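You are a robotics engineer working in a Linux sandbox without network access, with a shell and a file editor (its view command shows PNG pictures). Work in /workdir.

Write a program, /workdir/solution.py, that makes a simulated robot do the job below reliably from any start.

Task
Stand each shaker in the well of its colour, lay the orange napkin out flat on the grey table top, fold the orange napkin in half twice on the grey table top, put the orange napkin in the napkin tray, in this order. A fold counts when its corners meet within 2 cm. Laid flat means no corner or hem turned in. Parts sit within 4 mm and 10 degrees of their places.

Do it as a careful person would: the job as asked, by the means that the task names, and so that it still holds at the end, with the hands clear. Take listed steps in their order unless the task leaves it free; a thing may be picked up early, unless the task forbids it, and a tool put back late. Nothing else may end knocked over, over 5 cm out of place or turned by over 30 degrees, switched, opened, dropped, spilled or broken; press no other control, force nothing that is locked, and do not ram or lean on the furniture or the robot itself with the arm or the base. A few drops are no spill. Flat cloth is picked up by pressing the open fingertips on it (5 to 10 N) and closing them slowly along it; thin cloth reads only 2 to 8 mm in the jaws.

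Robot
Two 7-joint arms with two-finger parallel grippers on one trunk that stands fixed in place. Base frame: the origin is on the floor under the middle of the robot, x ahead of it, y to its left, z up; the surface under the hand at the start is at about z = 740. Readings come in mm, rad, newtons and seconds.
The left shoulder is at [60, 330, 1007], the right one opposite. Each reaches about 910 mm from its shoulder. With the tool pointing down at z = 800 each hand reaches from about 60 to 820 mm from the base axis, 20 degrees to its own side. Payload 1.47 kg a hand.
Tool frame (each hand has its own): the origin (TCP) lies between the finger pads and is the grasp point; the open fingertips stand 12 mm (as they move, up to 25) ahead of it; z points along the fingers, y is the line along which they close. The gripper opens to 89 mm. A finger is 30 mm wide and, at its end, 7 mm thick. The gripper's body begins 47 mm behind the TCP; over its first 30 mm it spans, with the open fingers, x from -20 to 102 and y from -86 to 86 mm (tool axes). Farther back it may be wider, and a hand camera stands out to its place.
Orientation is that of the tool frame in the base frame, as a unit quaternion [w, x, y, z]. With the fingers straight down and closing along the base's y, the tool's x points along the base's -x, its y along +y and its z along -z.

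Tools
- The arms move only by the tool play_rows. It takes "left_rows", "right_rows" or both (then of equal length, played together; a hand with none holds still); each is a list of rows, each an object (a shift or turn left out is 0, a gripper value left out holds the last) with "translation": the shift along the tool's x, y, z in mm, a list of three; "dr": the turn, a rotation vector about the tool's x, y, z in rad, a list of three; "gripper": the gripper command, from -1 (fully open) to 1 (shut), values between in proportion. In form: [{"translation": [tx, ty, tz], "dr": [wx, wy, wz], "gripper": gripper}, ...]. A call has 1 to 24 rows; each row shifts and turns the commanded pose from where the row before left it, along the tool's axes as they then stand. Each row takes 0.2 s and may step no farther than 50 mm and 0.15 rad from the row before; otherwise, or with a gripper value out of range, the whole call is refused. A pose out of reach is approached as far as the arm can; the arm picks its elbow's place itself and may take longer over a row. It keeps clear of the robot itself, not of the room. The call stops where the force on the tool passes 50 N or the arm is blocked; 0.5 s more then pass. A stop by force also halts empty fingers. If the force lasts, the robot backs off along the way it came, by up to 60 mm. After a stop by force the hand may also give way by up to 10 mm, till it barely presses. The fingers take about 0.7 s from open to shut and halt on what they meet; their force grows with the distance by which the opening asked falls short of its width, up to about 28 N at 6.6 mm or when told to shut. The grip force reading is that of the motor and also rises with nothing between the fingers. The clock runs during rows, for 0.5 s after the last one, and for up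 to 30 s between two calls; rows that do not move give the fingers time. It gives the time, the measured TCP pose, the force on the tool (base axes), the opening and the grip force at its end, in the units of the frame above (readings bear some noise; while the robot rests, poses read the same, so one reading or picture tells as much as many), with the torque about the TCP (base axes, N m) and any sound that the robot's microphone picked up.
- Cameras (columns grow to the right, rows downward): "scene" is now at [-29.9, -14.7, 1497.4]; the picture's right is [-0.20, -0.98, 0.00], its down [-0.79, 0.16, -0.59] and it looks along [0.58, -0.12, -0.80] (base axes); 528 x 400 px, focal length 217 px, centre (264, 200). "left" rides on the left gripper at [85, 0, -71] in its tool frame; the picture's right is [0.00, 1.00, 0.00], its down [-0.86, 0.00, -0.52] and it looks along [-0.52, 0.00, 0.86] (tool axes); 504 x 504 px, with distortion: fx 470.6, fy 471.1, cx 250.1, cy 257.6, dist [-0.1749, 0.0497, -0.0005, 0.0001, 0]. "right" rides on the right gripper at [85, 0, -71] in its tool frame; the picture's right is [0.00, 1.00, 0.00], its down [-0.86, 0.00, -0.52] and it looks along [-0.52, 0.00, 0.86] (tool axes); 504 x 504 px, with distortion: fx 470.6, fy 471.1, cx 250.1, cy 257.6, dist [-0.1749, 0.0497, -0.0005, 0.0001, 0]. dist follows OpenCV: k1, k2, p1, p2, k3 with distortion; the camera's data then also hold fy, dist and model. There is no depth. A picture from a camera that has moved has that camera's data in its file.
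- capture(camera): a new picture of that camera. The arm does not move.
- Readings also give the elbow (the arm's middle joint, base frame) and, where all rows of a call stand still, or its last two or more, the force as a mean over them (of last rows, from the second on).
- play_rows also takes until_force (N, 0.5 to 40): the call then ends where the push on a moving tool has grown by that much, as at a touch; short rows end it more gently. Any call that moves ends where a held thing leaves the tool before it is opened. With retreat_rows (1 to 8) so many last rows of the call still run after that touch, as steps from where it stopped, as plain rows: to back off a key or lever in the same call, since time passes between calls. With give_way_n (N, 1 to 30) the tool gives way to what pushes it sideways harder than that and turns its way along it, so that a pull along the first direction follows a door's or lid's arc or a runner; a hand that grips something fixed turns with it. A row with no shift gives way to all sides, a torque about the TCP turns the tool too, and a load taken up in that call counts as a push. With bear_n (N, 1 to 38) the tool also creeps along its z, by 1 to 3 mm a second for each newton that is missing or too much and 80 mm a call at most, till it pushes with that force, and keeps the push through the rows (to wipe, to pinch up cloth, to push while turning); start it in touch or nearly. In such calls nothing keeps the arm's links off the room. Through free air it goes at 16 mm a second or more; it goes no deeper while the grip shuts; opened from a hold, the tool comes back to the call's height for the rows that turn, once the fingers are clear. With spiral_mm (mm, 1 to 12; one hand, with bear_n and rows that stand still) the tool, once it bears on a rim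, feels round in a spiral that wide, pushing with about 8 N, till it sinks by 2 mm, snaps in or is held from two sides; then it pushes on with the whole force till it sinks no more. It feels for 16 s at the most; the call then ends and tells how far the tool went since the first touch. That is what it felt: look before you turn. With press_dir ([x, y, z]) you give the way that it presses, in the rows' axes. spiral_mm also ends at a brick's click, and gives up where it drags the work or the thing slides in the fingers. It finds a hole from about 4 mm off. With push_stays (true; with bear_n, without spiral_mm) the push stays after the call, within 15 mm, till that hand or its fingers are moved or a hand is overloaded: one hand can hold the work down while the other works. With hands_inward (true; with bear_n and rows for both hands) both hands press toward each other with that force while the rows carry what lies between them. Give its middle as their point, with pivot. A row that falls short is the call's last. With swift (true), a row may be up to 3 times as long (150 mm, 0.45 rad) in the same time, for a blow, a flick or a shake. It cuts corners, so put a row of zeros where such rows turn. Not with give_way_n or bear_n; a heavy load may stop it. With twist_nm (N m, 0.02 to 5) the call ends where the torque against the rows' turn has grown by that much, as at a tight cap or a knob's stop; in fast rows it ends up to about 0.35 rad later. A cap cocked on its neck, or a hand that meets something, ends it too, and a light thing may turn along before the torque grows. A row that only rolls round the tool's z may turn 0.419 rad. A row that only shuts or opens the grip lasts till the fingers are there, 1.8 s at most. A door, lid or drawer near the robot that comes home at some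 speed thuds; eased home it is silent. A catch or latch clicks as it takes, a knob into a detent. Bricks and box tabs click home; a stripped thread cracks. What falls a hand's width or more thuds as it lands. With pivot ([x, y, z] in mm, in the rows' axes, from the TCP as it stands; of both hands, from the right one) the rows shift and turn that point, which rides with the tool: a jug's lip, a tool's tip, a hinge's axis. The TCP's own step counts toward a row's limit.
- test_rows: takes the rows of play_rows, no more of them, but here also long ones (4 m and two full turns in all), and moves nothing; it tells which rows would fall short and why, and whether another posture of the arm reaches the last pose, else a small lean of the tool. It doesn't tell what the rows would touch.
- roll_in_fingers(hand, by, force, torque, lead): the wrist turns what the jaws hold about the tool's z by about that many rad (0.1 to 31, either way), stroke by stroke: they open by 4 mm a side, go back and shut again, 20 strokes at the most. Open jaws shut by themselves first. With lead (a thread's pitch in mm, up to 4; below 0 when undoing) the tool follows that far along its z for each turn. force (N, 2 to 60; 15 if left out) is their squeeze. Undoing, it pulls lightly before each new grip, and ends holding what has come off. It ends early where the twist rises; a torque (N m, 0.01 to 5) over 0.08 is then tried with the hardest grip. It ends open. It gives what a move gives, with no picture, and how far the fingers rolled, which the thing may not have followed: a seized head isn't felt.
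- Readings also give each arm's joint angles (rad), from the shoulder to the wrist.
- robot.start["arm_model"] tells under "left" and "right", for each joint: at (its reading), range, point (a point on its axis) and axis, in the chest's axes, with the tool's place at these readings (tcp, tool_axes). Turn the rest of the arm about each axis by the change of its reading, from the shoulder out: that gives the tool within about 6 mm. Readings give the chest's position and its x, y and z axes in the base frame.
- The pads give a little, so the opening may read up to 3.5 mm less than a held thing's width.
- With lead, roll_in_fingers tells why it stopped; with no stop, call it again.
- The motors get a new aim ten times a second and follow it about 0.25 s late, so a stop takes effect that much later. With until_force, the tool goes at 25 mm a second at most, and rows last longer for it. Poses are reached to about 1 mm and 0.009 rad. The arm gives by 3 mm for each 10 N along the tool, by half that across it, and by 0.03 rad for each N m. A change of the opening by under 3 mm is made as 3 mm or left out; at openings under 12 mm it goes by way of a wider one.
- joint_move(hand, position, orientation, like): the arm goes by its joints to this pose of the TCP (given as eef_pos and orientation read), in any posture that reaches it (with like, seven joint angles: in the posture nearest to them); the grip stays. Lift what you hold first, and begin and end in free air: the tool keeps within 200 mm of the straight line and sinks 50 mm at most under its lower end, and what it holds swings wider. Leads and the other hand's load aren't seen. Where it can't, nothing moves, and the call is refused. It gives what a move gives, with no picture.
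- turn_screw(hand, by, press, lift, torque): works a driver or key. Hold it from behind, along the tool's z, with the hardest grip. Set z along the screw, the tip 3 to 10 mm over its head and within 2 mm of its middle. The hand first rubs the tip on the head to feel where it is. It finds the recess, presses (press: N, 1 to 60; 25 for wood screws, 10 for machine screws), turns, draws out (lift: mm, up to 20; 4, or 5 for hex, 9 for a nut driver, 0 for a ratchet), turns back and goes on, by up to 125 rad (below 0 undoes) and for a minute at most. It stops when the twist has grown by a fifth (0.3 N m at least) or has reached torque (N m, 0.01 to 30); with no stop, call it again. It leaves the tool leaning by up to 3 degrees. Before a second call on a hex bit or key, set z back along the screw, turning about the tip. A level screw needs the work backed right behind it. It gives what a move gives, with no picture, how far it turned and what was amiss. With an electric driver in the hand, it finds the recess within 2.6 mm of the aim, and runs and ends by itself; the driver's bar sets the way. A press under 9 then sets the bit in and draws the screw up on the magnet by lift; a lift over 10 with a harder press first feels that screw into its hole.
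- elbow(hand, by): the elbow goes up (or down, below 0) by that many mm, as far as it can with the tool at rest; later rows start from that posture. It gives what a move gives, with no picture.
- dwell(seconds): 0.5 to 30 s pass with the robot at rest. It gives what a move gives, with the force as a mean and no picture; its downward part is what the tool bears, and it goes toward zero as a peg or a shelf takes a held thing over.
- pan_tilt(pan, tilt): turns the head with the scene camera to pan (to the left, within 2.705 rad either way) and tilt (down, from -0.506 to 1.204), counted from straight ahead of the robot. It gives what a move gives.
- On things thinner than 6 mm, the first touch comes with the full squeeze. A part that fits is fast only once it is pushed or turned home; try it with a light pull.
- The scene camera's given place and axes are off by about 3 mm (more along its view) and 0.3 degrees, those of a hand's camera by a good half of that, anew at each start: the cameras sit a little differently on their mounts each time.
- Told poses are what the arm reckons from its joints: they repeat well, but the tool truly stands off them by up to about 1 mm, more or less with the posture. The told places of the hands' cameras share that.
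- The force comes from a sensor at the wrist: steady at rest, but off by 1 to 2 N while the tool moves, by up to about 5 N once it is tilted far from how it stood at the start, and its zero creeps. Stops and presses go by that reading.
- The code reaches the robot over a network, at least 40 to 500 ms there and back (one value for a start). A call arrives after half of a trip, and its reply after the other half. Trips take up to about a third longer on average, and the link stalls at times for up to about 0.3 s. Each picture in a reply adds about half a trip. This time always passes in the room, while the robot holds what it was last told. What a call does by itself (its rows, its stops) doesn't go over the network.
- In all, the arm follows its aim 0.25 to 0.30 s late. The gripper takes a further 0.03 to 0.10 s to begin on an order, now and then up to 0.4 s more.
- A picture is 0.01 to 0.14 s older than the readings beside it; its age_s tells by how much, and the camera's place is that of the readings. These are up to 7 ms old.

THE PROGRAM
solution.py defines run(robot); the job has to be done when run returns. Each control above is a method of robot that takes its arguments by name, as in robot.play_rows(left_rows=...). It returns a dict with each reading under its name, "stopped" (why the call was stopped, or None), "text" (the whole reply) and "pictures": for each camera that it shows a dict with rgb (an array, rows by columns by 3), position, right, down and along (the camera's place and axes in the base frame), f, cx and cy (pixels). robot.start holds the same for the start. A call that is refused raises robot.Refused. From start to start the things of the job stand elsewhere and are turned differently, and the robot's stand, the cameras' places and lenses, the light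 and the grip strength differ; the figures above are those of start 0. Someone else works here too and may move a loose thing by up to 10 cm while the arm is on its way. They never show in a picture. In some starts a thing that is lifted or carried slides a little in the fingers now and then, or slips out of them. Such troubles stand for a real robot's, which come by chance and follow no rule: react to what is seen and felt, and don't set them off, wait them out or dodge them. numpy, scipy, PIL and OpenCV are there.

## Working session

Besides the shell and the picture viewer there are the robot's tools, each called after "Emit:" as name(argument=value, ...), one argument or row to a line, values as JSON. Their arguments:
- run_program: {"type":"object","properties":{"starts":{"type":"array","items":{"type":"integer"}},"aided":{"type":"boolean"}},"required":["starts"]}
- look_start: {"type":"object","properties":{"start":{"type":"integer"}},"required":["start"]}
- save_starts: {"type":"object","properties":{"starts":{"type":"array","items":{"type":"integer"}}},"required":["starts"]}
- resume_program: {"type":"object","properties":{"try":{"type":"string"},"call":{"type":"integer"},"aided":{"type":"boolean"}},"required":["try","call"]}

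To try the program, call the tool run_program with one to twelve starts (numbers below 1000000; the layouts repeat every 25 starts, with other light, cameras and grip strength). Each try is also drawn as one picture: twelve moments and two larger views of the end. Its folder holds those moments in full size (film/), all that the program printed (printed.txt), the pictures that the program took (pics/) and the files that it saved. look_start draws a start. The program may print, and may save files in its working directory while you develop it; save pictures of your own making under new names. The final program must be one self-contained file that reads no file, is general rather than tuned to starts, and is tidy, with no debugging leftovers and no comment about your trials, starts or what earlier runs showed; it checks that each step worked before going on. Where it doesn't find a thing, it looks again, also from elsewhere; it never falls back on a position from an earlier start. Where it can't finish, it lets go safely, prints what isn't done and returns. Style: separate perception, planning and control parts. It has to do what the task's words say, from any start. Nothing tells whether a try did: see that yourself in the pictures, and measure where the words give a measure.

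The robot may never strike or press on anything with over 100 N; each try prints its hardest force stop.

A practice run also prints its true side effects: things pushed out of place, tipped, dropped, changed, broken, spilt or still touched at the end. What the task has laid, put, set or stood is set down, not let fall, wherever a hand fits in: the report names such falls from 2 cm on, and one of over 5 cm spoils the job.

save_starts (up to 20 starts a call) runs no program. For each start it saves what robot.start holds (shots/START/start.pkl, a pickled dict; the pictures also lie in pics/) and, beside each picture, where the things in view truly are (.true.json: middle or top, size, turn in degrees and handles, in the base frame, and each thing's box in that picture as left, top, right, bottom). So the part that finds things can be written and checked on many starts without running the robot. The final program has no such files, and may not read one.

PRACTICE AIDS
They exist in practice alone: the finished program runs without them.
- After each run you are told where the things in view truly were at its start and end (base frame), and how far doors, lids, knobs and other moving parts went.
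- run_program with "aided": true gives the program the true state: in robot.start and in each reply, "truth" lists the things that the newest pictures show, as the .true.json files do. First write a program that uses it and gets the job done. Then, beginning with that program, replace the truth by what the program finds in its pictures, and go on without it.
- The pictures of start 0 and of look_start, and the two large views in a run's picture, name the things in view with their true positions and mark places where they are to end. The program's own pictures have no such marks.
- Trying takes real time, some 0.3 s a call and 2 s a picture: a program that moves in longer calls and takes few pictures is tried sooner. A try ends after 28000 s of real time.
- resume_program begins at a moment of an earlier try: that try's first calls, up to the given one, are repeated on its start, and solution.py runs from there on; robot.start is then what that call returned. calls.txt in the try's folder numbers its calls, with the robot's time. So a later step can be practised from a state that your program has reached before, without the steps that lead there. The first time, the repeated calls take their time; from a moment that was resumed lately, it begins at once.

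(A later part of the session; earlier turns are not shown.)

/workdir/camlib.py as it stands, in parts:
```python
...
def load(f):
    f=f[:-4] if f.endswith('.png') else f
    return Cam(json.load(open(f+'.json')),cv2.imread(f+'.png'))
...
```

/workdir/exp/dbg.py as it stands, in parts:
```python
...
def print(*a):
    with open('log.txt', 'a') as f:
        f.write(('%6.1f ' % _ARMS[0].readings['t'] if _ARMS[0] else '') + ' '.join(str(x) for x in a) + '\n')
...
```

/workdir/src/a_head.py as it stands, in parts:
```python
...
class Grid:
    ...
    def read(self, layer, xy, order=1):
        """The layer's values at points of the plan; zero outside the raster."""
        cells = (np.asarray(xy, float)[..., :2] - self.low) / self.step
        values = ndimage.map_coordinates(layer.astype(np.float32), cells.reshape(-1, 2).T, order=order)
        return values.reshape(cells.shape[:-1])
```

```bash
cd /workdir; cat src/d_plan.py; cat src/g_shakers.py
```

```text
# ======================================================================================================
# Planning
# ======================================================================================================

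SHOULDERS = {"left": np.array([60.0, 330.0, 1007.0]), "right": np.array([60.0, -330.0, 1007.0])}
SIDES = {"left": 1.0, "right": -1.0}
ARM_LENGTH, WRIST_OFFSET, WRIST_TO_TCP = 648.8, 76.0, 247.0
GRASP_DEPTH = 7.0                       # the TCP lies this far under a shaker's cap
PICK_GAP, RELEASE_GAP = 60.0, 44.0
LOOK_RISE = 70.0                        # a shaker is looked at from this far above the grasp
LOOK_BACK = 52.0                        # a well is looked at from this far before it
CARRY_LEVELS = (TRAY_RIM + 9.0, WELL_FLOOR + SHAKER_HEIGHT + 11.0)   # heights of a carried shaker's foot
TILTS = np.radians([20, 30, 38, 45, 52])
LYING_TILT = -0.44                      # of the tool as it takes a lying shaker; it then turns by a right angle
WIDE_GAP = 82.0


@dataclass
class World:
    """What is known of the things on the table."""
    table: Table = None
    stand: Slab = None
    tray: Slab = None
    bare: np.ndarray = None                             # see bare_table
    standing: dict = field(default_factory=dict)        # colour -> centre of the cap
    lying: dict = field(default_factory=dict)           # colour -> Slab
    stand_shifts: list = field(default_factory=list)    # the (shift, turn) of the stand that are yet to be undone
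    napkin: np.ndarray = None                           # its middle
    work_area: Slab = None                              # where it is spread; points away from the robot
    folds: int = 0                                      # made since it last lay flat
    smoothings: int = 0                                 # of its corners, since it was last laid down
    hangs: int = 0                                      # since it was last drawn out or folded
    misses: int = 0                                     # of the pinch that is due
    chance: np.random.Generator = field(default_factory=lambda: np.random.default_rng(0))
    closed: np.ndarray = None                           # the direction in which its first crease, later its closed corner, faces

    def is_home(self, colour):
        cap = self.standing.get(colour)
        return cap is not None and norm(cap[:2] - well_of(self.stand, colour)) < 6.0

    def floor(self, xy):
        """The height over the table of the surface at this place."""
        return TRAY_FLOOR - TABLE_Z if self.tray.distance(xy) < 0 else 0.0

    def clearance(self, points, skip=()):
        """The least distance from these points to the wall and to anything that stands on the table."""
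        xy, z = points[..., :2], points[..., 2]
        columns = [(np.abs(self.tray.distance(xy) + TRAY_WALL / 2) - TRAY_WALL / 2, TRAY_RIM)]
        columns += [(slab.distance(xy), slab.top) for name, slab in {"stand": self.stand, **self.lying}.items()
                    if name not in skip]
        columns += [(np.linalg.norm(xy - cap[:2], axis=-1) - SHAKER_RADIUS, cap[2])
                    for name, cap in self.standing.items() if name not in skip]
        gaps = [np.hypot(np.maximum(side, 0), np.maximum(z - top, 0)) + np.minimum(np.maximum(side, z - top), 0)
                for side, top in columns]
        return float(np.min(gaps + [self.table.to_wall(xy)]))


@lru_cache(maxsize=None)
def gripper_points(gap):
    """Points on the gripper's surface in the tool frame."""
    clouds = []
    for low, high in gripper_boxes(gap):
        step = 6.0 if high[2] > -48 and high[1] - low[1] < 40 else 14.0
        cloud = np.stack(np.meshgrid(*[np.linspace(a, b, int((b - a) / step) + 2) for a, b in zip(low, high)]), -1)
        cloud = cloud.reshape(-1, 3)
        clouds.append(cloud[(np.isclose(cloud, low) | np.isclose(cloud, high)).any(1) & (cloud[:, 2] > -170)])
    return np.vstack(clouds)


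def gripper_clearance(world, position, frame, gap, skip=()):
    return world.clearance(position + gripper_points(gap) @ frame.T, skip)


def reach_margin(hand, position, frame):
    """How much farther the arm could stretch at this pose."""
    to_shoulder = SHOULDERS[hand] - (position - WRIST_TO_TCP * frame[:, 2])
    along = to_shoulder @ frame[:, 2]
    return ARM_LENGTH - math.hypot(along, norm(to_shoulder - along * frame[:, 2]) - WRIST_OFFSET)


def outward_yaw(hand, xy):
    return azimuth(np.asarray(xy)[:2] - SHOULDERS[hand][:2])


def pose_cost(world, hand, position, frame, gap, skip, rise):
    """How awkward a pose is that is approached from above; infinite if it is out of reach or too tight."""
    margin = min(reach_margin(hand, position + lift * UP, frame) for lift in (0.0, rise))
    if margin < 8.0:
        return math.inf
    room = gripper_clearance(world, position, frame, gap, skip)
    if room < 1.0:
        return math.inf
    swing = wrap(azimuth(frame[:, 0]) - outward_yaw(hand, position))
    return 0.5 * swing ** 2 + 3.0 * max(0.0, 1 - room / 10.0) ** 2 + 3.0 * max(0.0, 1 - margin / 40.0) ** 2


def shaker_rims(centre, axis):
    """Points on both rims of a shaker."""
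    across = unit(np.cross(axis, (0.3, 0.5, 0.7)))
    return np.array([centre + end * SHAKER_HEIGHT * axis + SHAKER_RADIUS * turn_matrix(k * math.pi / 6 * axis) @ across
                     for end in (-0.5, 0.5) for k in range(12)])


def is_free(world, colour, poses, load, gap, room):
    """Whether the gripper and its load, points in the tool frame, keep this room on a way through these poses."""
    points = np.vstack([gripper_points(gap), load])
    for (start, frame), (end, last) in zip(poses, poses[1:]):
        turn = turn_vector(frame.T @ last)
        for share in np.linspace(0, 1, int(norm(end - start) / 10 + norm(turn) * 8) + 2):
            if world.clearance(start + share * (end - start) + points @ (frame @ turn_matrix(share * turn)).T, (colour,)) < room:
                return False
    return True


def free_spots(world, near):
    """Bare places within easy reach of both hands, the nearest first."""
    spots = Grid((440, -180), (680, 180), 30.0).xy.reshape(-1, 2)
    spots = [spot for spot in spots[SURVEY_GRID.read(world.bare, spots) > 45.0]
             if norm(spot - world.napkin) > 170.0 and world.clearance(at_height(spot, TABLE_Z)) > 50.0]
    return sorted(spots, key=lambda spot: norm(spot - near))


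# ---- standing shakers --------------------------------------------------------------------------------

def best_yaw(world, hand, cap, tilt, gap, skip):
    """The cheapest way to have the fingers round a shaker with its cap here: (cost, yaw)."""
    outward = outward_yaw(hand, cap)
    return min((pose_cost(world, hand, cap - GRASP_DEPTH * UP, tool_frame(yaw, tilt), gap, skip, LOOK_RISE), yaw)
               for yaw in outward + np.radians(np.arange(-70, 71, 10)))


@dataclass
class Transfer:
    """How one hand takes a standing shaker and sets it down."""
    cost: float
    hand: str
    tilt: float
    pick_yaw: float
    place_yaw: float
    target: np.ndarray      # where its cap is to be


def plan_transfer(world, colour, target):
    """The best transfer of a standing shaker to where its cap shall be, or None."""
    best = None
    for hand, tilt in product(HANDS, TILTS):
        pick_cost, pick_yaw = best_yaw(world, hand, world.standing[colour], tilt, PICK_GAP, (colour,))
        place_cost, place_yaw = best_yaw(world, hand, target, tilt, RELEASE_GAP, (colour,))
        crossing = max(0.0, -SIDES[hand] * (world.standing[colour][1] + target[1]) / 2)
        cost = pick_cost + place_cost + 1.5 * tilt ** 2 + crossing / 100.0
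        if cost < (best.cost if best else math.inf):
            best = Transfer(cost, hand, float(tilt), pick_yaw, place_yaw, target)
    return best


def plan_aside(world, colour):
    """A transfer of a standing shaker to a free spot of the table, or None."""
    spots = free_spots(world, world.standing[colour][:2])[:3]
    return next(filter(None, (plan_transfer(world, colour, at_height(spot, TABLE_Z + SHAKER_HEIGHT)) for spot in spots)), None)


def seated_cap(stand, colour):
    return at_height(well_of(stand, colour), WELL_FLOOR + SHAKER_HEIGHT)


def well_in_reach(stand, colour, margin=16.0):
    cap = seated_cap(stand, colour)
    return any(reach_margin(hand, cap - GRASP_DEPTH * UP, tool_frame(outward_yaw(hand, cap), TILTS[-1])) > margin
               for hand in HANDS)


def plan_carry(world, colour, start, plan):
    """The lowest free way for a held shaker, as tool poses; the last but one is where its well is looked at."""
    before = plan.target[:2] - LOOK_BACK * heading(plan.place_yaw)
    side = left_of(unit(before - start[:2]))
    yaws = (plan.pick_yaw, (plan.pick_yaw + plan.place_yaw) / 2, plan.place_yaw, plan.place_yaw)
    ways = [[(at_height(xy, level + SHAKER_HEIGHT - GRASP_DEPTH), tool_frame(yaw, plan.tilt)) for xy, yaw in
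             zip((start, (start[:2] + before) / 2 + bend * side, before, plan.target), yaws)]
            for level in CARRY_LEVELS for bend in (0, 40, -40, 80, -80)]
    load = shaker_rims((GRASP_DEPTH - SHAKER_HEIGHT / 2) * UP, UP) @ tool_frame(0.0, plan.tilt)
    return next((way for way in ways if is_free(world, colour, way, load, 2 * SHAKER_RADIUS, 8.0)), ways[5])


# ---- lying shakers -----------------------------------------------------------------------------------

@dataclass
class Carry:
    """How one hand takes a lying shaker: the first pose is the grasp, the last that at which it is set down."""
    hand: str
    width: float            # of the shaker between the fingers
    poses: list


def cap_ends(shaker):
    """The two ways in which a lying shaker may point, each as a Slab that runs from foot to cap."""
    return [shaker.moved(FILLING_OFFSET * heading(shaker.yaw + flip), flip) for flip in (0.0, math.pi)]


def carry_options(world, colour, shaker, hand, grasp, width, tilts, end_height):
    """Free carries from this grasp to free spots; the tool goes from the first tilt to the second."""
    position, frame = grasp
    swing = wrap(azimuth(frame[:, 0]) - outward_yaw(hand, position))
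    if abs(swing) > 2.75 or pose_cost(world, hand, position, frame, min(width + 24, WIDE_GAP), (colour,), LOOK_RISE) == math.inf:
        return
    centre = at_height(shaker.centre, shaker.top - SHAKER_RADIUS)
    offset = (centre - position) @ frame
    load = (shaker_rims(centre, at_height(heading(shaker.yaw), 0.0)) - position) @ frame
    for level, spot, aside in product((TABLE_Z + 62.0, TABLE_Z + 125.0), free_spots(world, shaker.centre), (0.0, 0.6, -0.6)):
        yaw = outward_yaw(hand, spot) + aside
        stops = [(at_height(shaker.centre, level), frame),
                 (at_height((shaker.centre + spot) / 2, level), tool_frame(yaw + (swing - aside) / 2, tilts[0] / 2)),
                 (at_height(spot, level), tool_frame(yaw)),
                 (at_height(spot, TABLE_Z + 62.0), tool_frame(yaw, tilts[1])),
                 (at_height(spot, TABLE_Z + end_height), tool_frame(yaw, tilts[1]))]
        poses = [(place - axes @ offset, axes) for place, axes in stops]
        if is_free(world, colour, poses[::-1], load, width, 5.0):
            yield abs(swing), Carry(hand, width, [grasp] + poses)
            return


def plan_stand_up(world, colour, shaker):
    """Take a lying shaker from its cap's side and turn it upright; None if that cannot be done."""
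    grasp = at_height(shaker.point(12.0), shaker.top - 4.0), tool_frame(shaker.yaw, LYING_TILT)
    options = [option for hand in HANDS for option in carry_options(
        world, colour, shaker, hand, grasp, 2 * SHAKER_RADIUS, (LYING_TILT, LYING_TILT + math.pi / 2), SHAKER_HEIGHT / 2)]
    return min(options, key=lambda option: option[0])[1] if options else None


def plan_relay(world, colour):
    """Take a lying shaker across or by its ends, and lay it down in the open; None if that cannot be done."""
    shaker = world.lying[colour]
    for tilt, quarter, hand in product((0.0, 0.35, 0.7), range(4), HANDS):
        frame = tool_frame(shaker.yaw + quarter * math.pi / 2, tilt)
        width = SHAKER_HEIGHT if quarter % 2 else 2 * SHAKER_RADIUS
        grasp = at_height(shaker.centre, shaker.top - SHAKER_RADIUS) - (11.0 + 5.0 * tilt) * frame[:, 2], frame
        for swing, carry in carry_options(world, colour, shaker, hand, grasp, width, (tilt, tilt), SHAKER_RADIUS):
            if swing < 1.7:
                return carry
    return None


# ---- stand -------------------------------------------------------------------------------------------

def stand_and_load(world):
    return ("stand", *(colour for colour, cap in world.standing.items() if world.stand.distance(cap) < 0))


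def stand_has_room(world, shift, turn):
    outline = np.vstack([world.stand.moved(share * shift, share * turn).outline() for share in (0.33, 0.66, 1.0)])
    fresh = outline[world.stand.distance(outline) > 20.0]
    return (world.clearance(at_height(outline, TABLE_Z), stand_and_load(world)) > 8.0
            and np.all(SURVEY_GRID.read(world.bare, fresh) > 0.0))


def plan_stand_grip(world, shift, turn):
    """The hand and its two poses that slide the stand by its near end, or None."""
    stand = world.stand
    flip = math.pi * (heading(stand.yaw) @ stand.centre < 0)
    options = []
    for hand, tilt in product(HANDS, TILTS):
        height = TABLE_Z + 4.0 + tip_length(STAND_SIZE[1]) * math.cos(tilt) + 16.0 * math.sin(tilt)
        start, end = ((at_height(slab.centre - (STAND_SIZE[0] / 2 - 12.0) * heading(slab.yaw + flip), height),
                       tool_frame(slab.yaw + flip, tilt)) for slab in (stand, stand.moved(shift, turn)))
        cost = pose_cost(world, hand, *start, WIDE_GAP, ("stand",), LOOK_RISE)
        cost += pose_cost(world, hand, *end, WIDE_GAP, stand_and_load(world), LOOK_RISE)
        options.append((cost, hand, start, end))
    cost, *grip = min(options, key=lambda option: option[0])
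    return grip if cost < math.inf else None


def plan_stand_shift(world):
    """The least (shift, turn) of the stand that brings its empty wells within reach, or None."""
    empty = [colour for colour in COLOURS if not world.is_home(colour)]
    shifts = product(Grid((-120, -100), (20, 100), 10.0).xy.reshape(-1, 2), np.radians(np.arange(-24, 25, 4)))
    for shift, turn in sorted(shifts, key=lambda pair: norm(pair[0]) + 100 * abs(pair[1])):
        moved = world.stand.moved(shift, turn)
        if (all(well_in_reach(moved, colour, 26.0) for colour in empty) and stand_has_room(world, shift, turn)
                and plan_stand_grip(world, shift, turn)):
            return shift, float(turn)
    return None


# ======================================================================================================
# The job's steps
# ======================================================================================================

SURVEYS = (     # places of the hands' cameras; each further set is used only while something is missing
    ({"left": (410, 110, 1270), "right": (410, -310, 1270)}, {"left": (720, 110, 1270), "right": (700, -320, 1270)}),
    ({"left": (540, 320, 1290), "right": (540, -60, 1290)}, {"left": (700, 380, 1270), "right": (690, -90, 1270)}),
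)


def other_hand(hand):
    return HANDS[1 - HANDS.index(hand)]


def interpret(world, above, slanted):
    """Renew what is known from pictures of the whole table. Returns the names of what they do not show."""
    world.table = world.table or find_table(above)
    if world.table is None:
        return ["table's edge"]
    found = {"stand": find_stand(above), "tray": find_tray(above, world.table), "napkin": find_napkin(above)}
    missing = [name for name, thing in found.items() if thing is None]
    for name in found.keys() - missing:
        setattr(world, name, found[name])
    if world.stand is None:
        return missing
    world.standing = name_shakers(above + [slanted], standing_caps(above, world.table, world.stand), world.standing)
    lying = {colour: find_lying(above, colour, world.table, world.stand) for colour in COLOURS if colour not in world.standing}
    world.lying = {colour: shaker for colour, shaker in lying.items() if shaker}
    world.bare = bare_table(above, world.table, [slab for slab in (world.stand, world.tray) if slab])
    return missing + [f"{colour} shaker" for colour, shaker in lying.items() if not shaker]


def survey(arms, world):
    """Look over the whole table, from more places if anything is not seen. Returns the names of what is missing."""
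    arms.rest()
    slanted, above = arms.look("scene"), []
    for stations in SURVEYS:
        for station in stations:
            arms.travel({hand: camera_pose(place) for hand, place in station.items()}, FULL_GAP)
            above += [arms.look(hand) for hand in station]
        missing = interpret(world, above, slanted)
        if not missing:
            break
    return missing


# ---- shakers -----------------------------------------------------------------------------------------

def grip_rigid(arms, hand, position, frame, width, name):
    """From above this pose, lower the open fingers round a thing and shut them on it."""
    arms.move({hand: [Step(position + 42 * UP, frame)]})
    if arms.feel_down(hand, position[2], 4.0):
        raise Trouble(f"the fingers met something on their way round the {name}")
    arms.move({hand: [Step(gap=width + 4), Step(gap=0.0), Step()]})
    if not arms.holds(hand, width):
        raise Trouble(f"the {name} is not in the fingers")


def set_down(arms, hand, z):
    """Lower the held shaker till it rests, at about this height of the TCP, and leave it."""
    arms.move({hand: [Step(at_height(arms.position(hand), min(arms.position(hand)[2], z + 22.0)))]}, pace=25.0)
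    arms.feel_down(hand, z - 12.0, 4.0)
    arms.set_gap(arms.gap(hand) + 12.0, hand)
    arms.lift(50.0, hand)


def grasp_shaker(arms, world, colour, plan):
    """Take a standing shaker after a close look at it."""
    hand, cap, frame = plan.hand, world.standing.pop(colour), tool_frame(plan.pick_yaw, plan.tilt)
    arms.rest(other_hand(hand))
    arms.travel({hand: (cap + (LOOK_RISE - GRASP_DEPTH) * UP, frame)}, PICK_GAP)
    caps = find_caps(arms.look(hand), Grid.around(cap, 24, 0.5), cap[2])
    if not caps:
        raise Trouble(f"the {colour} shaker is not where it stood")
    grip_rigid(arms, hand, at_height(caps[0][1], cap[2] - GRASP_DEPTH), frame, 2 * SHAKER_RADIUS, f"{colour} shaker")


def held_cap(arms, hand, picture, colour):
    cap = measure_cap(picture, arms.position(hand) + GRASP_DEPTH * UP, 12)
    if cap is None or not arms.holds(hand, 2 * SHAKER_RADIUS):
        raise Trouble(f"the {colour} shaker has left the fingers")
    return cap


def seat_shaker(arms, world, colour, hand, height_error):
    """From the place before its well, look at the well and at the held shaker and put the one in the other."""
    picture = arms.look(hand)
    picture.place[2] -= height_error
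    position, frame = arms.pose(hand)
    foot_to_tcp = position - held_cap(arms, hand, picture, colour) + SHAKER_HEIGHT * UP
    well = measure_ring(picture, well_of(world.stand, colour), colour)
    if well is None:
        raise Trouble(f"the {colour} well is not where it was")
    arms.move({hand: [Step(at_height(well + foot_to_tcp[:2], position[2]))]}, pace=25.0)
    arms.settle(hand, at_height(well, STAND_TOP + 5) + foot_to_tcp, frame)
    floor = WELL_FLOOR + foot_to_tcp[2]
    arms.feel_down(hand, floor - 6, 4.0)
    for search in ({}, {"spiral_mm": 4.0}):
        if arms.position(hand)[2] > floor + 8:
            arms.move({hand: [Step(rows=8)]}, bear_n=8.0, press_dir=arms.down_in_tool(hand), **search)
    if arms.position(hand)[2] > floor + 8:
        raise Trouble(f"the {colour} shaker does not enter its well")
    arms.set_gap(RELEASE_GAP, hand)
    arms.lift(40.0, hand)
    world.standing[colour] = at_height(well, WELL_FLOOR + SHAKER_HEIGHT)


def bring_home(arms, world, colour, plan):
    """Carry a standing shaker to its well; if it cannot be seated, it is put back."""
    hand, cap = plan.hand, world.standing[colour]
    grasp_shaker(arms, world, colour, plan)
    start = arms.position(hand)
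    way = [Step(*pose) for pose in plan_carry(world, colour, start, plan)[:-1]]
    height_error = held_cap(arms, hand, arms.look(hand), colour)[2] - cap[2]
    try:
        arms.move({hand: way + [Step()]}, pace=30.0)
        seat_shaker(arms, world, colour, hand, height_error)
    except Trouble:
        if arms.holds(hand, 2 * SHAKER_RADIUS):
            arms.move({hand: [Step(at_height(arms.position(hand), way[-1].position[2]))] + way[::-1]}, pace=30.0)
            set_down(arms, hand, start[2])
        raise


def put_aside(arms, world, colour, plan):
    """Stand a shaker on a free spot of the table."""
    grasp_shaker(arms, world, colour, plan)
    way = plan_carry(world, colour, arms.position(plan.hand), plan)
    if arms.move({plan.hand: [Step(*pose) for pose in way]}, pace=30.0):
        raise Trouble(f"the {colour} shaker has not got to the free spot")
    set_down(arms, plan.hand, plan.target[2] - GRASP_DEPTH)


def carry_lying(arms, colour, carry):
    grip_rigid(arms, carry.hand, *carry.poses[0], carry.width, f"{colour} shaker")
    if arms.move({carry.hand: [Step(*pose) for pose in carry.poses[1:-1]]}, pace=30.0):
        raise Trouble(f"the {colour} shaker has not got to the free spot")
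    set_down(arms, carry.hand, carry.poses[-1][0][2])


def hover_over(arms, carry):
    position, frame = carry.poses[0]
    arms.rest(other_hand(carry.hand))
    arms.travel({carry.hand: (position + LOOK_RISE * UP, frame)}, min(carry.width + 24.0, WIDE_GAP))


def stand_up(arms, world, colour):
    """Find the cap of a lying shaker and turn it upright; one that lies badly is first laid down in the open."""
    for shaker in cap_ends(world.lying[colour]):
        if carry := plan_stand_up(world, colour, shaker):
            hover_over(arms, carry)
            face = lying_cap(arms.look(carry.hand), shaker)
            if face is not None:
                shift = at_height(face - shaker.point(SHAKER_HEIGHT / 2), 0.0)
                carry.poses[:2] = [(position + shift, frame) for position, frame in carry.poses[:2]]
                return carry_lying(arms, colour, carry)
    carry = plan_relay(world, colour)
    if carry is None:
        raise Trouble(f"the {colour} shaker lies where no hand can take it")
    hover_over(arms, carry)
    return carry_lying(arms, colour, carry)


def slide_stand(arms, world, shift, turn):
    """Take the stand by its near end and slide it over the table."""
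    grip = plan_stand_grip(world, shift, turn)
    if grip is None:
        raise Trouble("the stand cannot be slid")
    hand, start, end = grip
    arms.rest(other_hand(hand))
    arms.travel({hand: (start[0] + LOOK_RISE * UP, start[1])}, WIDE_GAP)
    grip_rigid(arms, hand, *start, STAND_SIZE[1], "stand")
    stopped = arms.move({hand: [Step(*end, rows=16)]}, pace=6.0, until_force=20.0)
    arms.set_gap(WIDE_GAP, hand)
    arms.lift(70.0, hand)
    if stopped:
        raise Trouble("the stand has met something")


def seat_standing_shakers(arms, world):
    """Seat the shakers, those of the far wells first; one that cannot go straight to its well is set aside."""
    while todo := [colour for colour in COLOURS if not world.is_home(colour)]:
        todo.sort(key=lambda c: -min(norm(well_of(world.stand, c) - shoulder[:2]) for shoulder in SHOULDERS.values()))
        astray = [colour for colour in todo if world.stand.distance(world.standing[colour]) < 0]
        plans = ((c, plan_transfer(world, c, seated_cap(world.stand, c))) for c in ([] if astray else todo))
        if chosen := next(((colour, plan) for colour, plan in plans if plan), None):
            bring_home(arms, world, *chosen)
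            continue
        plans = ((colour, plan_aside(world, colour)) for colour in astray or todo)
        if chosen := next(((colour, plan) for colour, plan in plans if plan), None):
            return put_aside(arms, world, *chosen)
        raise Trouble("no hand can take the shakers that are left")
    return None


def shaker_round(arms, world):
    """Look, and do what is due next for the shakers. Returns whether they are all home."""
    if missing := survey(arms, world):
        raise Trouble("not in view: " + ", ".join(missing))
    todo = [colour for colour in COLOURS if not world.is_home(colour)]
    if world.lying:
        stand_up(arms, world, next(iter(world.lying)))
    elif not all(well_in_reach(world.stand, colour) for colour in todo):
        shift = plan_stand_shift(world)
        if shift is None:
            raise Trouble("the far wells cannot be brought within reach")
        slide_stand(arms, world, *shift)
        world.stand_shifts.append(shift)
    elif todo:
        seat_standing_shakers(arms, world)
    elif world.stand_shifts:
        shift, turn = world.stand_shifts.pop()
        slide_stand(arms, world, -shift, -turn)
    else:
        return True
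    return False


def free_hands(arms):
    """Set down whatever rigid thing a hand still holds, and draw the hands up."""
    for hand in HANDS:
        if arms.position(hand)[2] < TRAVEL_Z + 30.0:
            if arms.is_gripping(hand):
                arms.feel_down(hand, TABLE_Z + 24.0, 4.0)
            arms.set_gap(max(arms.gap(hand) + 12.0, RELEASE_GAP), hand)
            arms.lift(50.0, hand)


def stand_shakers(arms, world):
    for _ in range(16):
        try:
            if shaker_round(arms, world):
                return
        except Trouble as trouble:
            print(f"Trying again: {trouble}")
            free_hands(arms)
    raise Trouble("the shakers do not all get into their wells")
```

```bash
cd /workdir; ls; ls runs 2>/dev/null | tail -20; cat lg2.sh last.sh; cat ed.py; cat heaps.py; cat curl.py
```

```text
__pycache__
build.sh
camlib.py
curl.py
ed.py
exp
heaps.py
last.sh
lay.py
lg.sh
lg2.sh
m0.png
m1.png
m2.png
mont.py
offl.py
pics
r.png
runs
shots
show.py
solution.py
src
src_bak1
src_bak2
src_bak3
src_bak4
src_bak5
src_bak6
src_bak7
start0
t1.py
t10.py
t11.py
t12.py
t13.py
t2.py
t20.py
t3.py
t4.py
t5.py
t6.py
t7.py
t8.py
t9.py
056_start19
056_start2
056_start20
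056_start3
056_start4
056_start7
056_start9
057_start10
057_start12
057_start13
057_start14
057_start16
057_start21
057_start22
057_start9
058_start13
059_start13
060_start13
061_start13
062_start13
#!/bin/bash
# very compact log view
sed -n "/${2:-plan_work_area}/,\$p" /workdir/runs/$1/log.txt | sed 's/array//g; s/, */,/g; s/  */ /g; s/(\[ */[/g; s/\])/]/g' | grep -v -E '= plan_(spread|first|second)|without_camera|c\.png|> take_corner|TRUTH|find_tray|= survey| carry ' | sed -E 's/ mid \[.*//; s/\(.([lr]).,\(([0-9.]+),([0-9.]+)\),\[[^]]*\],([0-9.]+),\[[^]]*\]\)/\1:\2>\3=\4/g' | cut -c1-170
#!/bin/bash
# last.sh nruns npics nlines: logs and last pictures of the last runs
cd /workdir; date; ds=$(ls -d runs/* | tail -${1:-1})
for d in $ds; do echo $d; sed 's/array//g; s/, */,/g; s/  */ /g; s/(\[ */[/g; s/\])/]/g' $d/log.txt | grep -v -E "= plan_|without_cam| rub " | sed -E 's/ mid \[.*//' | cut -c1-200 | tail -${3:-20}; done
python3 - ${2:-4} $ds <<'PY'
import sys,glob,cv2,numpy as np,os
n=int(sys.argv[1]); rows=[]; W=min(n,6) if n%6==0 or n<6 else 4; S=300 if W<=4 else 250
for d in sys.argv[2:]:
    fs=[f for f in sorted(glob.glob(d+'/pics/*.png'))][-n:]
    ims=[]
    for f in fs:
        im=cv2.imread(f); im=im[70:430,72:432].copy() if im.shape[0]>450 else cv2.resize(im[130:310,174:354],(360,360),interpolation=cv2.INTER_CUBIC)
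        cv2.putText(im,d[5:8]+' '+os.path.basename(f)[:-4],(3,15),0,.5,(255,0,0),1); ims.append(cv2.resize(im,(S,S),interpolation=cv2.INTER_AREA))
    while len(ims)%W: ims.append(np.zeros_like(ims[0]))
    rows+=[np.hstack(ims[i:i+W]) for i in range(0,len(ims),W)]
cv2.imwrite('m0.png',np.vstack(rows))
PY
def sub(p, a, b, n=1):
    s=open(p).read(); assert s.count(a)>=1, (p,a); open(p,'w').write(s.replace(a,b) if n==0 else s.replace(a,b,n))
def between(p, a, b, new):
    s=open(p).read(); i=s.index(a); j=s.index(b,i) if b else len(s); open(p,'w').write(s[:i]+new+s[j:])
H,B,C,D,E,F,G,K=['/workdir/src/'+n for n in 'a_head.py b_percep.py c_napkin.py d_plan.py e_clothplan.py f_control.py g_shakers.py h_cloth.py'.split()]
from offl import *
import pickle
RUNS='005_start0 007_start1 007_start2 007_start3 008_start4 007_start5 024_start6 028_start7 028_start8 007_start9 029_start10 029_start11 007_start12 029_start13 057_start14 056_start15 057_start16 007_start18 056_start19 056_start20 057_start21 057_start22 007_start23'.split()
def get(run):
    f='/tmp/heap_%s.pkl'%run
    pics=survey_pics(run)
    if os.path.exists(f): table,stand,tray,nap,bare=pickle.load(open(f,'rb'))
    else:
        table=find_table(pics); stand=find_stand(pics); tray=find_tray(pics,table); nap=find_napkin(pics); bare=bare_table(pics,table,[stand,tray])
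        # shakers count as gone
        taken=bare<0
        cols,seen=mosaic(pics,SURVEY_GRID,TABLE_Z); h,sa,v=hsv(cols)
        teal=ndimage.binary_dilation(ndimage.binary_opening((h>155)&(h<200)&(sa>0.25)&seen,iterations=4),iterations=3)
        taken=teal|~seen|(table.margin(SURVEY_GRID.xy)<0)|(stand.distance(SURVEY_GRID.xy)<2)|(tray.distance(SURVEY_GRID.xy)<2)
        bare=(ndimage.distance_transform_edt(~taken) - ndimage.distance_transform_edt(taken)) * 2.0
        table,stand,tray=table.__dict__,stand.__dict__,tray.__dict__
        pickle.dump((table,stand,tray,nap,bare),open(f,'wb'))
    w=World(); w.table,w.stand,w.tray,w.napkin,w.bare=Table(**table),Slab(**stand),Slab(**tray),nap,bare
    w.standing={c:seated_cap(w.stand,c) for c in COLOURS}
    w.work_area=plan_work_area(w)
    p=min(pics,key=lambda p:norm(p.place[:2]-nap))
    return w,Napkin(p,Grid.around(nap,290,1.0),TABLE_Z+1.5)
if __name__=='__main__':
    ims=[]
    for run in RUNS:
        w,n=get(run); s=int(run.split('start')[1]); pl=plan_spread(w,n)
        print(s,'area',w.work_area.centre,round(w.work_area.yaw,2),'heap',n.centre,pl and {h:(c.tip.round().tolist(),round(c.quality,2),c.bared) for h,c in pl.corners.items()},pl and pl.lead)
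        im=draw_napkin(n,'%d %s'%(s,'ok' if pl else 'NONE'))
        T=truth(s).get('orange napkin')
        if T:
            lo=n.outline.max(0)+45
            for c in T['own_corners']: cv2.circle(im,(int(lo[1]-c[1]),int(lo[0]-c[0])),3,(255,0,0),1)
        o=np.full((310,300,3),200,np.uint8); im=im[:310,:300]; o[:im.shape[0],:im.shape[1]]=im; ims.append(o)
    while len(ims)%6: ims.append(ims[0]*0)
    cv2.imwrite('m0.png',np.vstack([np.hstack(ims[i:i+6]) for i in range(0,len(ims),6)]))
import glob,re,json,numpy as np,sys
for d in sorted(glob.glob('runs/*')):
    if int(d[5:8])<int(sys.argv[1]): continue
    try: L=open(d+'/log.txt').read().split('\n')
    except: continue
    out=[];prev=None
    for l in L:
        m=re.search(r'^\s*([\d.]+)\s+TRUTH (\w*) (\[\[.*\]\]) ([\d.]+) ([\d.]+)',l)
        if '> hang_and_lay' in l or '> draw_out' in l: out.append('H' if 'hang' in l else 'D')
        if not m or float(m[4])<0.95 or m[2]: continue
        c=np.array(json.loads(m[3]),float)
        if c[:,2].min()<738: continue
        a=np.cross(c[2]-c[0],c[3]-c[1])[2]
        s=('+' if a>0 else '-')+'/'.join(str(int(z-741)) for z in c[:,2])+'(%d,%d)'%(np.linalg.norm((c[0]-c[2])[:2]),np.linalg.norm((c[1]-c[3])[:2]))
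        if not out or out[-1][:-9]!=s[:-9]: out.append(s)
    if any(len(o)>1 for o in out): print(d[5:],' '.join(out))
```

```bash
cd /workdir; cat > lo.py <<'E'
import glob,re,json,numpy as np
rows=[]
for d in sorted(glob.glob('runs/05[3-9]*')+glob.glob('runs/06*')):
    try: L=open(d+'/log.txt').read().split('\n')
    except: continue
    prev=''
    for l in L:
        m=re.search(r'TRUTH (\w*) (\[\[.*\]\]) (\S+) (\S+) sides (\[.*\]) diag (\d+) (\d+)',l)
        if m and not m[1] and 'area' in prev:
            a=float(re.search(r'area ([\d.]+)',prev)[1])
            if a>0.85: rows.append((float(m[3]),a,float(m[4]),m[5],m[6],m[7],re.search(r'gaps (\[.*?\]) rag ([\d.]+)',prev).groups(),d[5:]))
        prev=l
rows.sort()
print(len(rows))
for r in rows[::max(1,len(rows)//45)]: print(r)
E
python3 lo.py; python3 -c "
import json,glob
f=sorted(glob.glob('shots/0/pics/*.true.json'))[0]
print([t for t in json.load(open(f)) if 'napkin' in t['name']] if isinstance(json.load(open(f)),list) else json.load(open(f)).keys())"
```

```text
82
(0.89, 0.876, 763.0, '[259, 256, 263, 243]', '363', '357', ('[2.3 1.9 5.2 0.4]', '5.5'), '057_start13')
(0.9, 0.881, 758.0, '[263, 257, 259, 237]', '364', '353', ('[ 1.9  2.1 11.3  1.1]', '8.0'), '057_start13')
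(0.92, 0.929, 757.0, '[230, 237, 260, 259]', '382', '311', ('[ 0.4  9.6  2.3 37.2]', '26.7'), '057_start12')
(0.95, 0.923, 759.0, '[261, 248, 256, 255]', '369', '353', ('[ 0.5  6.4  9.3 11.8]', '8.1'), '057_start13')
(0.96, 0.95, 760.0, '[259, 273, 274, 198]', '324', '381', ('[10.8 12.4  3.2  3.1]', '9.6'), '057_start10')
(0.96, 0.959, 751.0, '[244, 252, 269, 262]', '381', '343', ('[ 1.6  4.   1.8 21.4]', '14.5'), '057_start22')
(0.96, 0.985, 757.0, '[261, 269, 267, 260]', '378', '368', ('[3.8 3.1 2.8 9.4]', '7.0'), '059_start13')
(0.96, 0.986, 759.0, '[260, 268, 267, 258]', '377', '366', ('[ 3.9  3.   4.1 10. ]', '7.5'), '061_start13')
(0.97, 0.956, 754.0, '[263, 264, 253, 251]', '376', '353', ('[ 8.5  6.9 18.8  7.2]', '13.8'), '057_start13')
(0.97, 0.97, 752.0, '[256, 264, 269, 256]', '384', '354', ('[2.8 9.  7.4 9.5]', '7.8'), '057_start9')
(0.97, 0.971, 752.0, '[256, 264, 269, 256]', '384', '354', ('[2.8 8.4 7.6 9.9]', '10.9'), '057_start9')
(0.97, 0.973, 752.0, '[256, 261, 268, 260]', '382', '356', ('[4.6 9.1 8.5 9.5]', '7.6'), '057_start9')
(0.97, 0.973, 761.0, '[261, 260, 268, 262]', '381', '360', ('[11.9  2.   0.6  6.9]', '8.7'), '057_start10')
(0.97, 0.974, 752.0, '[256, 261, 268, 260]', '382', '356', ('[4.3 9.2 8.  9. ]', '7.0'), '057_start9')
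(0.97, 0.974, 763.0, '[267, 272, 243, 263]', '367', '372', ('[8.1 9.5 0.3 6.3]', '8.1'), '057_start10')
(0.97, 0.976, 756.0, '[274, 257, 257, 257]', '373', '366', ('[12.6  3.2  6.1  9.9]', '8.7'), '057_start10')
(0.97, 0.978, 752.0, '[262, 263, 267, 255]', '382', '358', ('[ 4.4  8.3  6.8 10.5]', '7.7'), '057_start9')
(0.97, 0.978, 752.0, '[262, 263, 267, 255]', '382', '358', ('[4.1 9.  6.3 9.9]', '9.9'), '057_start9')
(0.97, 0.978, 752.0, '[262, 263, 267, 255]', '382', '358', ('[4.4 8.6 6.8 9.6]', '8.4'), '057_start9')
(0.97, 0.979, 755.0, '[261, 252, 260, 256]', '371', '357', ('[12.   7.2  9.3  8.5]', '9.4'), '057_start13')
(0.97, 0.981, 751.0, '[272, 262, 250, 269]', '372', '372', ('[ 3.4 12.1  9.4  1.9]', '8.6'), '057_start14')
(0.97, 0.983, 763.0, '[264, 267, 256, 248]', '376', '354', ('[ 5.1  3.  13.7  9.6]', '9.7'), '059_start13')
(0.97, 0.986, 759.0, '[262, 258, 257, 259]', '374', '359', ('[10.   6.5 10.9  9.5]', '9.2'), '057_start13')
(0.98, 0.971, 752.0, '[262, 264, 271, 263]', '377', '373', ('[ 5.9  3.1  0.6 13.3]', '9.8'), '057_start16')
(0.98, 0.973, 757.0, '[257, 267, 264, 267]', '380', '365', ('[ 5.7  2.9  5.7 10.1]', '9.3'), '057_start21')
(0.98, 0.976, 763.0, '[258, 262, 263, 256]', '377', '357', ('[13.8  2.2  4.1  8.4]', '9.7'), '057_start13')
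(0.98, 0.981, 754.0, '[258, 257, 263, 261]', '374', '361', ('[ 9.3  8.5  6.  15.7]', '12.4'), '057_start9')
(0.98, 0.981, 763.0, '[263, 268, 255, 264]', '375', '366', ('[11.1  3.4  1.4  6.7]', '7.5'), '057_start10')
(0.98, 0.982, 763.0, '[263, 268, 255, 264]', '375', '366', ('[11.8  3.4  0.2  6.5]', '7.8'), '057_start10')
(0.98, 0.982, 763.0, '[264, 267, 257, 248]', '376', '355', ('[ 4.9  3.1 13.6 10.4]', '9.5'), '060_start13')
(0.98, 0.982, 763.0, '[264, 267, 257, 248]', '376', '355', ('[ 5.5  3.1 13.5 10. ]', '9.5'), '062_start13')
(0.98, 0.982, 763.0, '[264, 268, 257, 248]', '376', '355', ('[ 5.1  3.  13.4 10. ]', '9.5'), '061_start13')
(0.98, 0.983, 752.0, '[264, 270, 271, 265]', '377', '380', ('[ 4.6  1.7  0.7 12.6]', '9.1'), '057_start16')
(0.98, 0.983, 763.0, '[259, 265, 263, 258]', '378', '360', ('[11.4  1.5  5.5  8.5]', '7.6'), '057_start13')
(0.98, 0.983, 763.0, '[264, 267, 257, 248]', '376', '355', ('[ 5.5  3.  13.5  9.9]', '9.4'), '058_start13')
(0.98, 0.984, 759.0, '[259, 259, 264, 260]', '376', '360', ('[ 7.4  9.1  5.8 14.2]', '13.3'), '057_start9')
(0.98, 0.985, 754.0, '[263, 262, 251, 252]', '375', '350', ('[11.   7.9 20.7  7.3]', '14.4'), '057_start13')
(0.98, 0.985, 757.0, '[255, 254, 260, 263]', '376', '354', ('[ 5.  12.1 10.9 17.5]', '12.6'), '057_start22')
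(0.98, 0.986, 747.0, '[270, 268, 271, 275]', '390', '377', ('[3.7 2.2 0.4 1.3]', '3.5'), '057_start16')
(0.98, 0.987, 747.0, '[270, 268, 271, 275]', '390', '377', ('[3.7 2.  0.6 1.6]', '3.5'), '057_start16')
(0.98, 0.987, 747.0, '[270, 268, 271, 275]', '390', '377', ('[4.1 2.3 0.4 1.5]', '3.7'), '057_start16')
(0.98, 0.987, 754.0, '[263, 264, 251, 251]', '376', '350', ('[10.6  6.9 18.2  7.3]', '13.7'), '057_start13')
(0.98, 0.988, 756.0, '[262, 271, 268, 258]', '377', '371', ('[ 4.3  3.3  1.7 10.1]', '7.7'), '060_start13')
(0.98, 0.988, 759.0, '[263, 255, 256, 259]', '373', '357', ('[10.9  6.3  9.6  8.8]', '8.2'), '057_start13')
(0.98, 0.989, 751.0, '[260, 262, 257, 265]', '371', '368', ('[11.7 10.3  7.1  5. ]', '8.7'), '057_start14')
(0.98, 0.989, 763.0, '[259, 266, 263, 258]', '377', '362', ('[10.1  1.7  5.6  7.4]', '6.8'), '057_start13')
(0.98, 0.991, 751.0, '[252, 262, 259, 263]', '366', '367', ('[15.4 10.7  8.9  9.3]', '10.5'), '057_start14')
(0.98, 0.992, 750.0, '[259, 269, 274, 270]', '377', '381', ('[3.7 2.5 1.7 9.3]', '7.3'), '062_start13')
(0.98, 0.992, 751.0, '[277, 269, 251, 270]', '374', '380', ('[ 0.7 11.2  7.8  1.6]', '8.1'), '057_start14')
(0.98, 0.992, 751.0, '[277, 269, 251, 270]', '374', '380', ('[ 0.7 11.5  7.7  2.2]', '8.2'), '057_start14')
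(0.98, 0.992, 751.0, '[277, 269, 251, 270]', '374', '380', ('[ 0.7 11.5  7.8  1.5]', '8.1'), '057_start14')
(0.98, 0.993, 751.0, '[260, 263, 257, 264]', '370', '369', ('[11.1 10.5  7.2  4.7]', '7.7'), '057_start14')
(0.98, 0.994, 752.0, '[245, 247, 269, 268]', '386', '340', ('[ 4.6  3.7  2.3 24.3]', '17.2'), '057_start22')
(0.98, 0.995, 757.0, '[263, 264, 258, 256]', '378', '357', ('[ 8.9  1.5 12.   9.9]', '8.8'), '057_start13')
(0.98, 0.995, 760.0, '[271, 274, 267, 267]', '388', '374', ('[1.5 2.9 3.9 1.9]', '4.0'), '058_start13')
(0.99, 0.975, 757.0, '[261, 267, 258, 252]', '375', '358', ('[ 7.4  1.  13.7  8.2]', '9.7'), '057_start13')
(0.99, 0.978, 758.0, '[263, 271, 265, 270]', '382', '373', ('[4.2 2.  2.9 6.3]', '6.0'), '057_start21')
(0.99, 0.979, 758.0, '[263, 271, 265, 270]', '382', '373', ('[4.  1.7 2.9 6.4]', '6.1'), '057_start21')
(0.99, 0.98, 757.0, '[261, 267, 258, 252]', '375', '358', ('[ 8.5  1.6 11.7  8.7]', '8.5'), '057_start13')
(0.99, 0.98, 758.0, '[263, 271, 265, 270]', '382', '373', ('[2.6 2.1 5.  6.3]', '6.6'), '057_start21')
(0.99, 0.982, 757.0, '[263, 271, 263, 267]', '381', '371', ('[3.2 3.5 6.  8. ]', '7.2'), '057_start21')
(0.99, 0.987, 763.0, '[263, 265, 269, 263]', '382', '365', ('[9.8 2.4 0.8 6.9]', '6.6'), '057_start10')
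(0.99, 0.989, 752.0, '[238, 249, 269, 265]', '380', '340', ('[ 8.4  3.4  1.6 26.2]', '18.1'), '057_start22')
(0.99, 0.989, 752.0, '[261, 265, 270, 260]', '386', '360', ('[ 0.5  9.7  6.2 12. ]', '10.6'), '057_start9')
(0.99, 0.989, 752.0, '[261, 265, 270, 260]', '386', '360', ('[ 0.5  9.9  6.6 11.6]', '13.6'), '057_start9')
(0.99, 0.989, 752.0, '[261, 265, 270, 260]', '386', '360', ('[ 0.9  9.4  6.  11.6]', '10.7'), '057_start9')
(0.99, 0.989, 756.0, '[260, 255, 259, 267]', '382', '354', ('[ 0.2 11.7  9.3 17.1]', '12.0'), '057_start22')
(0.99, 0.99, 757.0, '[255, 265, 272, 273]', '390', '362', ('[ 0.4  1.3  1.1 17. ]', '12.2'), '057_start22')
(0.99, 0.991, 750.0, '[261, 269, 275, 268]', '378', '381', ('[ 4.   3.3  1.5 10.2]', '7.9'), '062_start13')
(0.99, 0.992, 752.0, '[244, 248, 269, 266]', '385', '340', ('[ 5.9  3.6  1.7 24.9]', '17.6'), '057_start22')
(0.99, 0.993, 751.0, '[274, 260, 262, 264]', '376', '375', ('[10.1  1.4  6.   8.7]', '6.8'), '057_start10')
(0.99, 0.993, 760.0, '[272, 273, 266, 266]', '388', '373', ('[1.7 3.  4.5 2.2]', '4.5'), '058_start13')
(0.99, 0.994, 751.0, '[264, 265, 249, 265]', '365', '372', ('[10.8 11.5  7.2  4.5]', '8.4'), '057_start14')
(0.99, 0.997, 750.0, '[259, 265, 258, 257]', '362', '372', ('[13.   8.6  8.2 10. ]', '9.0'), '057_start14')
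(0.99, 0.999, 751.0, '[259, 265, 255, 265]', '366', '371', ('[11.2 10.1  8.2  8.8]', '7.6'), '057_start14')
(0.99, 0.999, 751.0, '[269, 269, 249, 265]', '366', '379', ('[ 4.7 12.1  7.5  4.7]', '8.9'), '057_start14')
(0.99, 1.003, 750.0, '[258, 265, 259, 264]', '368', '372', ('[11.2  9.5  8.1  8.8]', '7.6'), '057_start14')
(1.0, 0.987, 751.0, '[262, 263, 260, 256]', '378', '357', ('[10.2  2.4 12.4  8.1]', '9.1'), '057_start13')
(1.0, 0.994, 748.0, '[275, 272, 270, 269]', '387', '382', ('[4.9 2.5 1.4 1.2]', '3.9'), '057_start10')
(1.0, 0.995, 748.0, '[275, 272, 270, 269]', '387', '382', ('[4.3 2.2 1.3 1.2]', '4.1'), '057_start10')
(1.0, 0.996, 747.0, '[257, 256, 271, 273]', '389', '358', ('[ 0.4  1.6  0.7 16.2]', '11.4'), '057_start22')
(1.0, 0.996, 748.0, '[275, 272, 270, 269]', '387', '382', ('[4.3 2.5 1.7 1.3]', '4.1'), '057_start10')
dict_keys(['time_s', 'things'])
```

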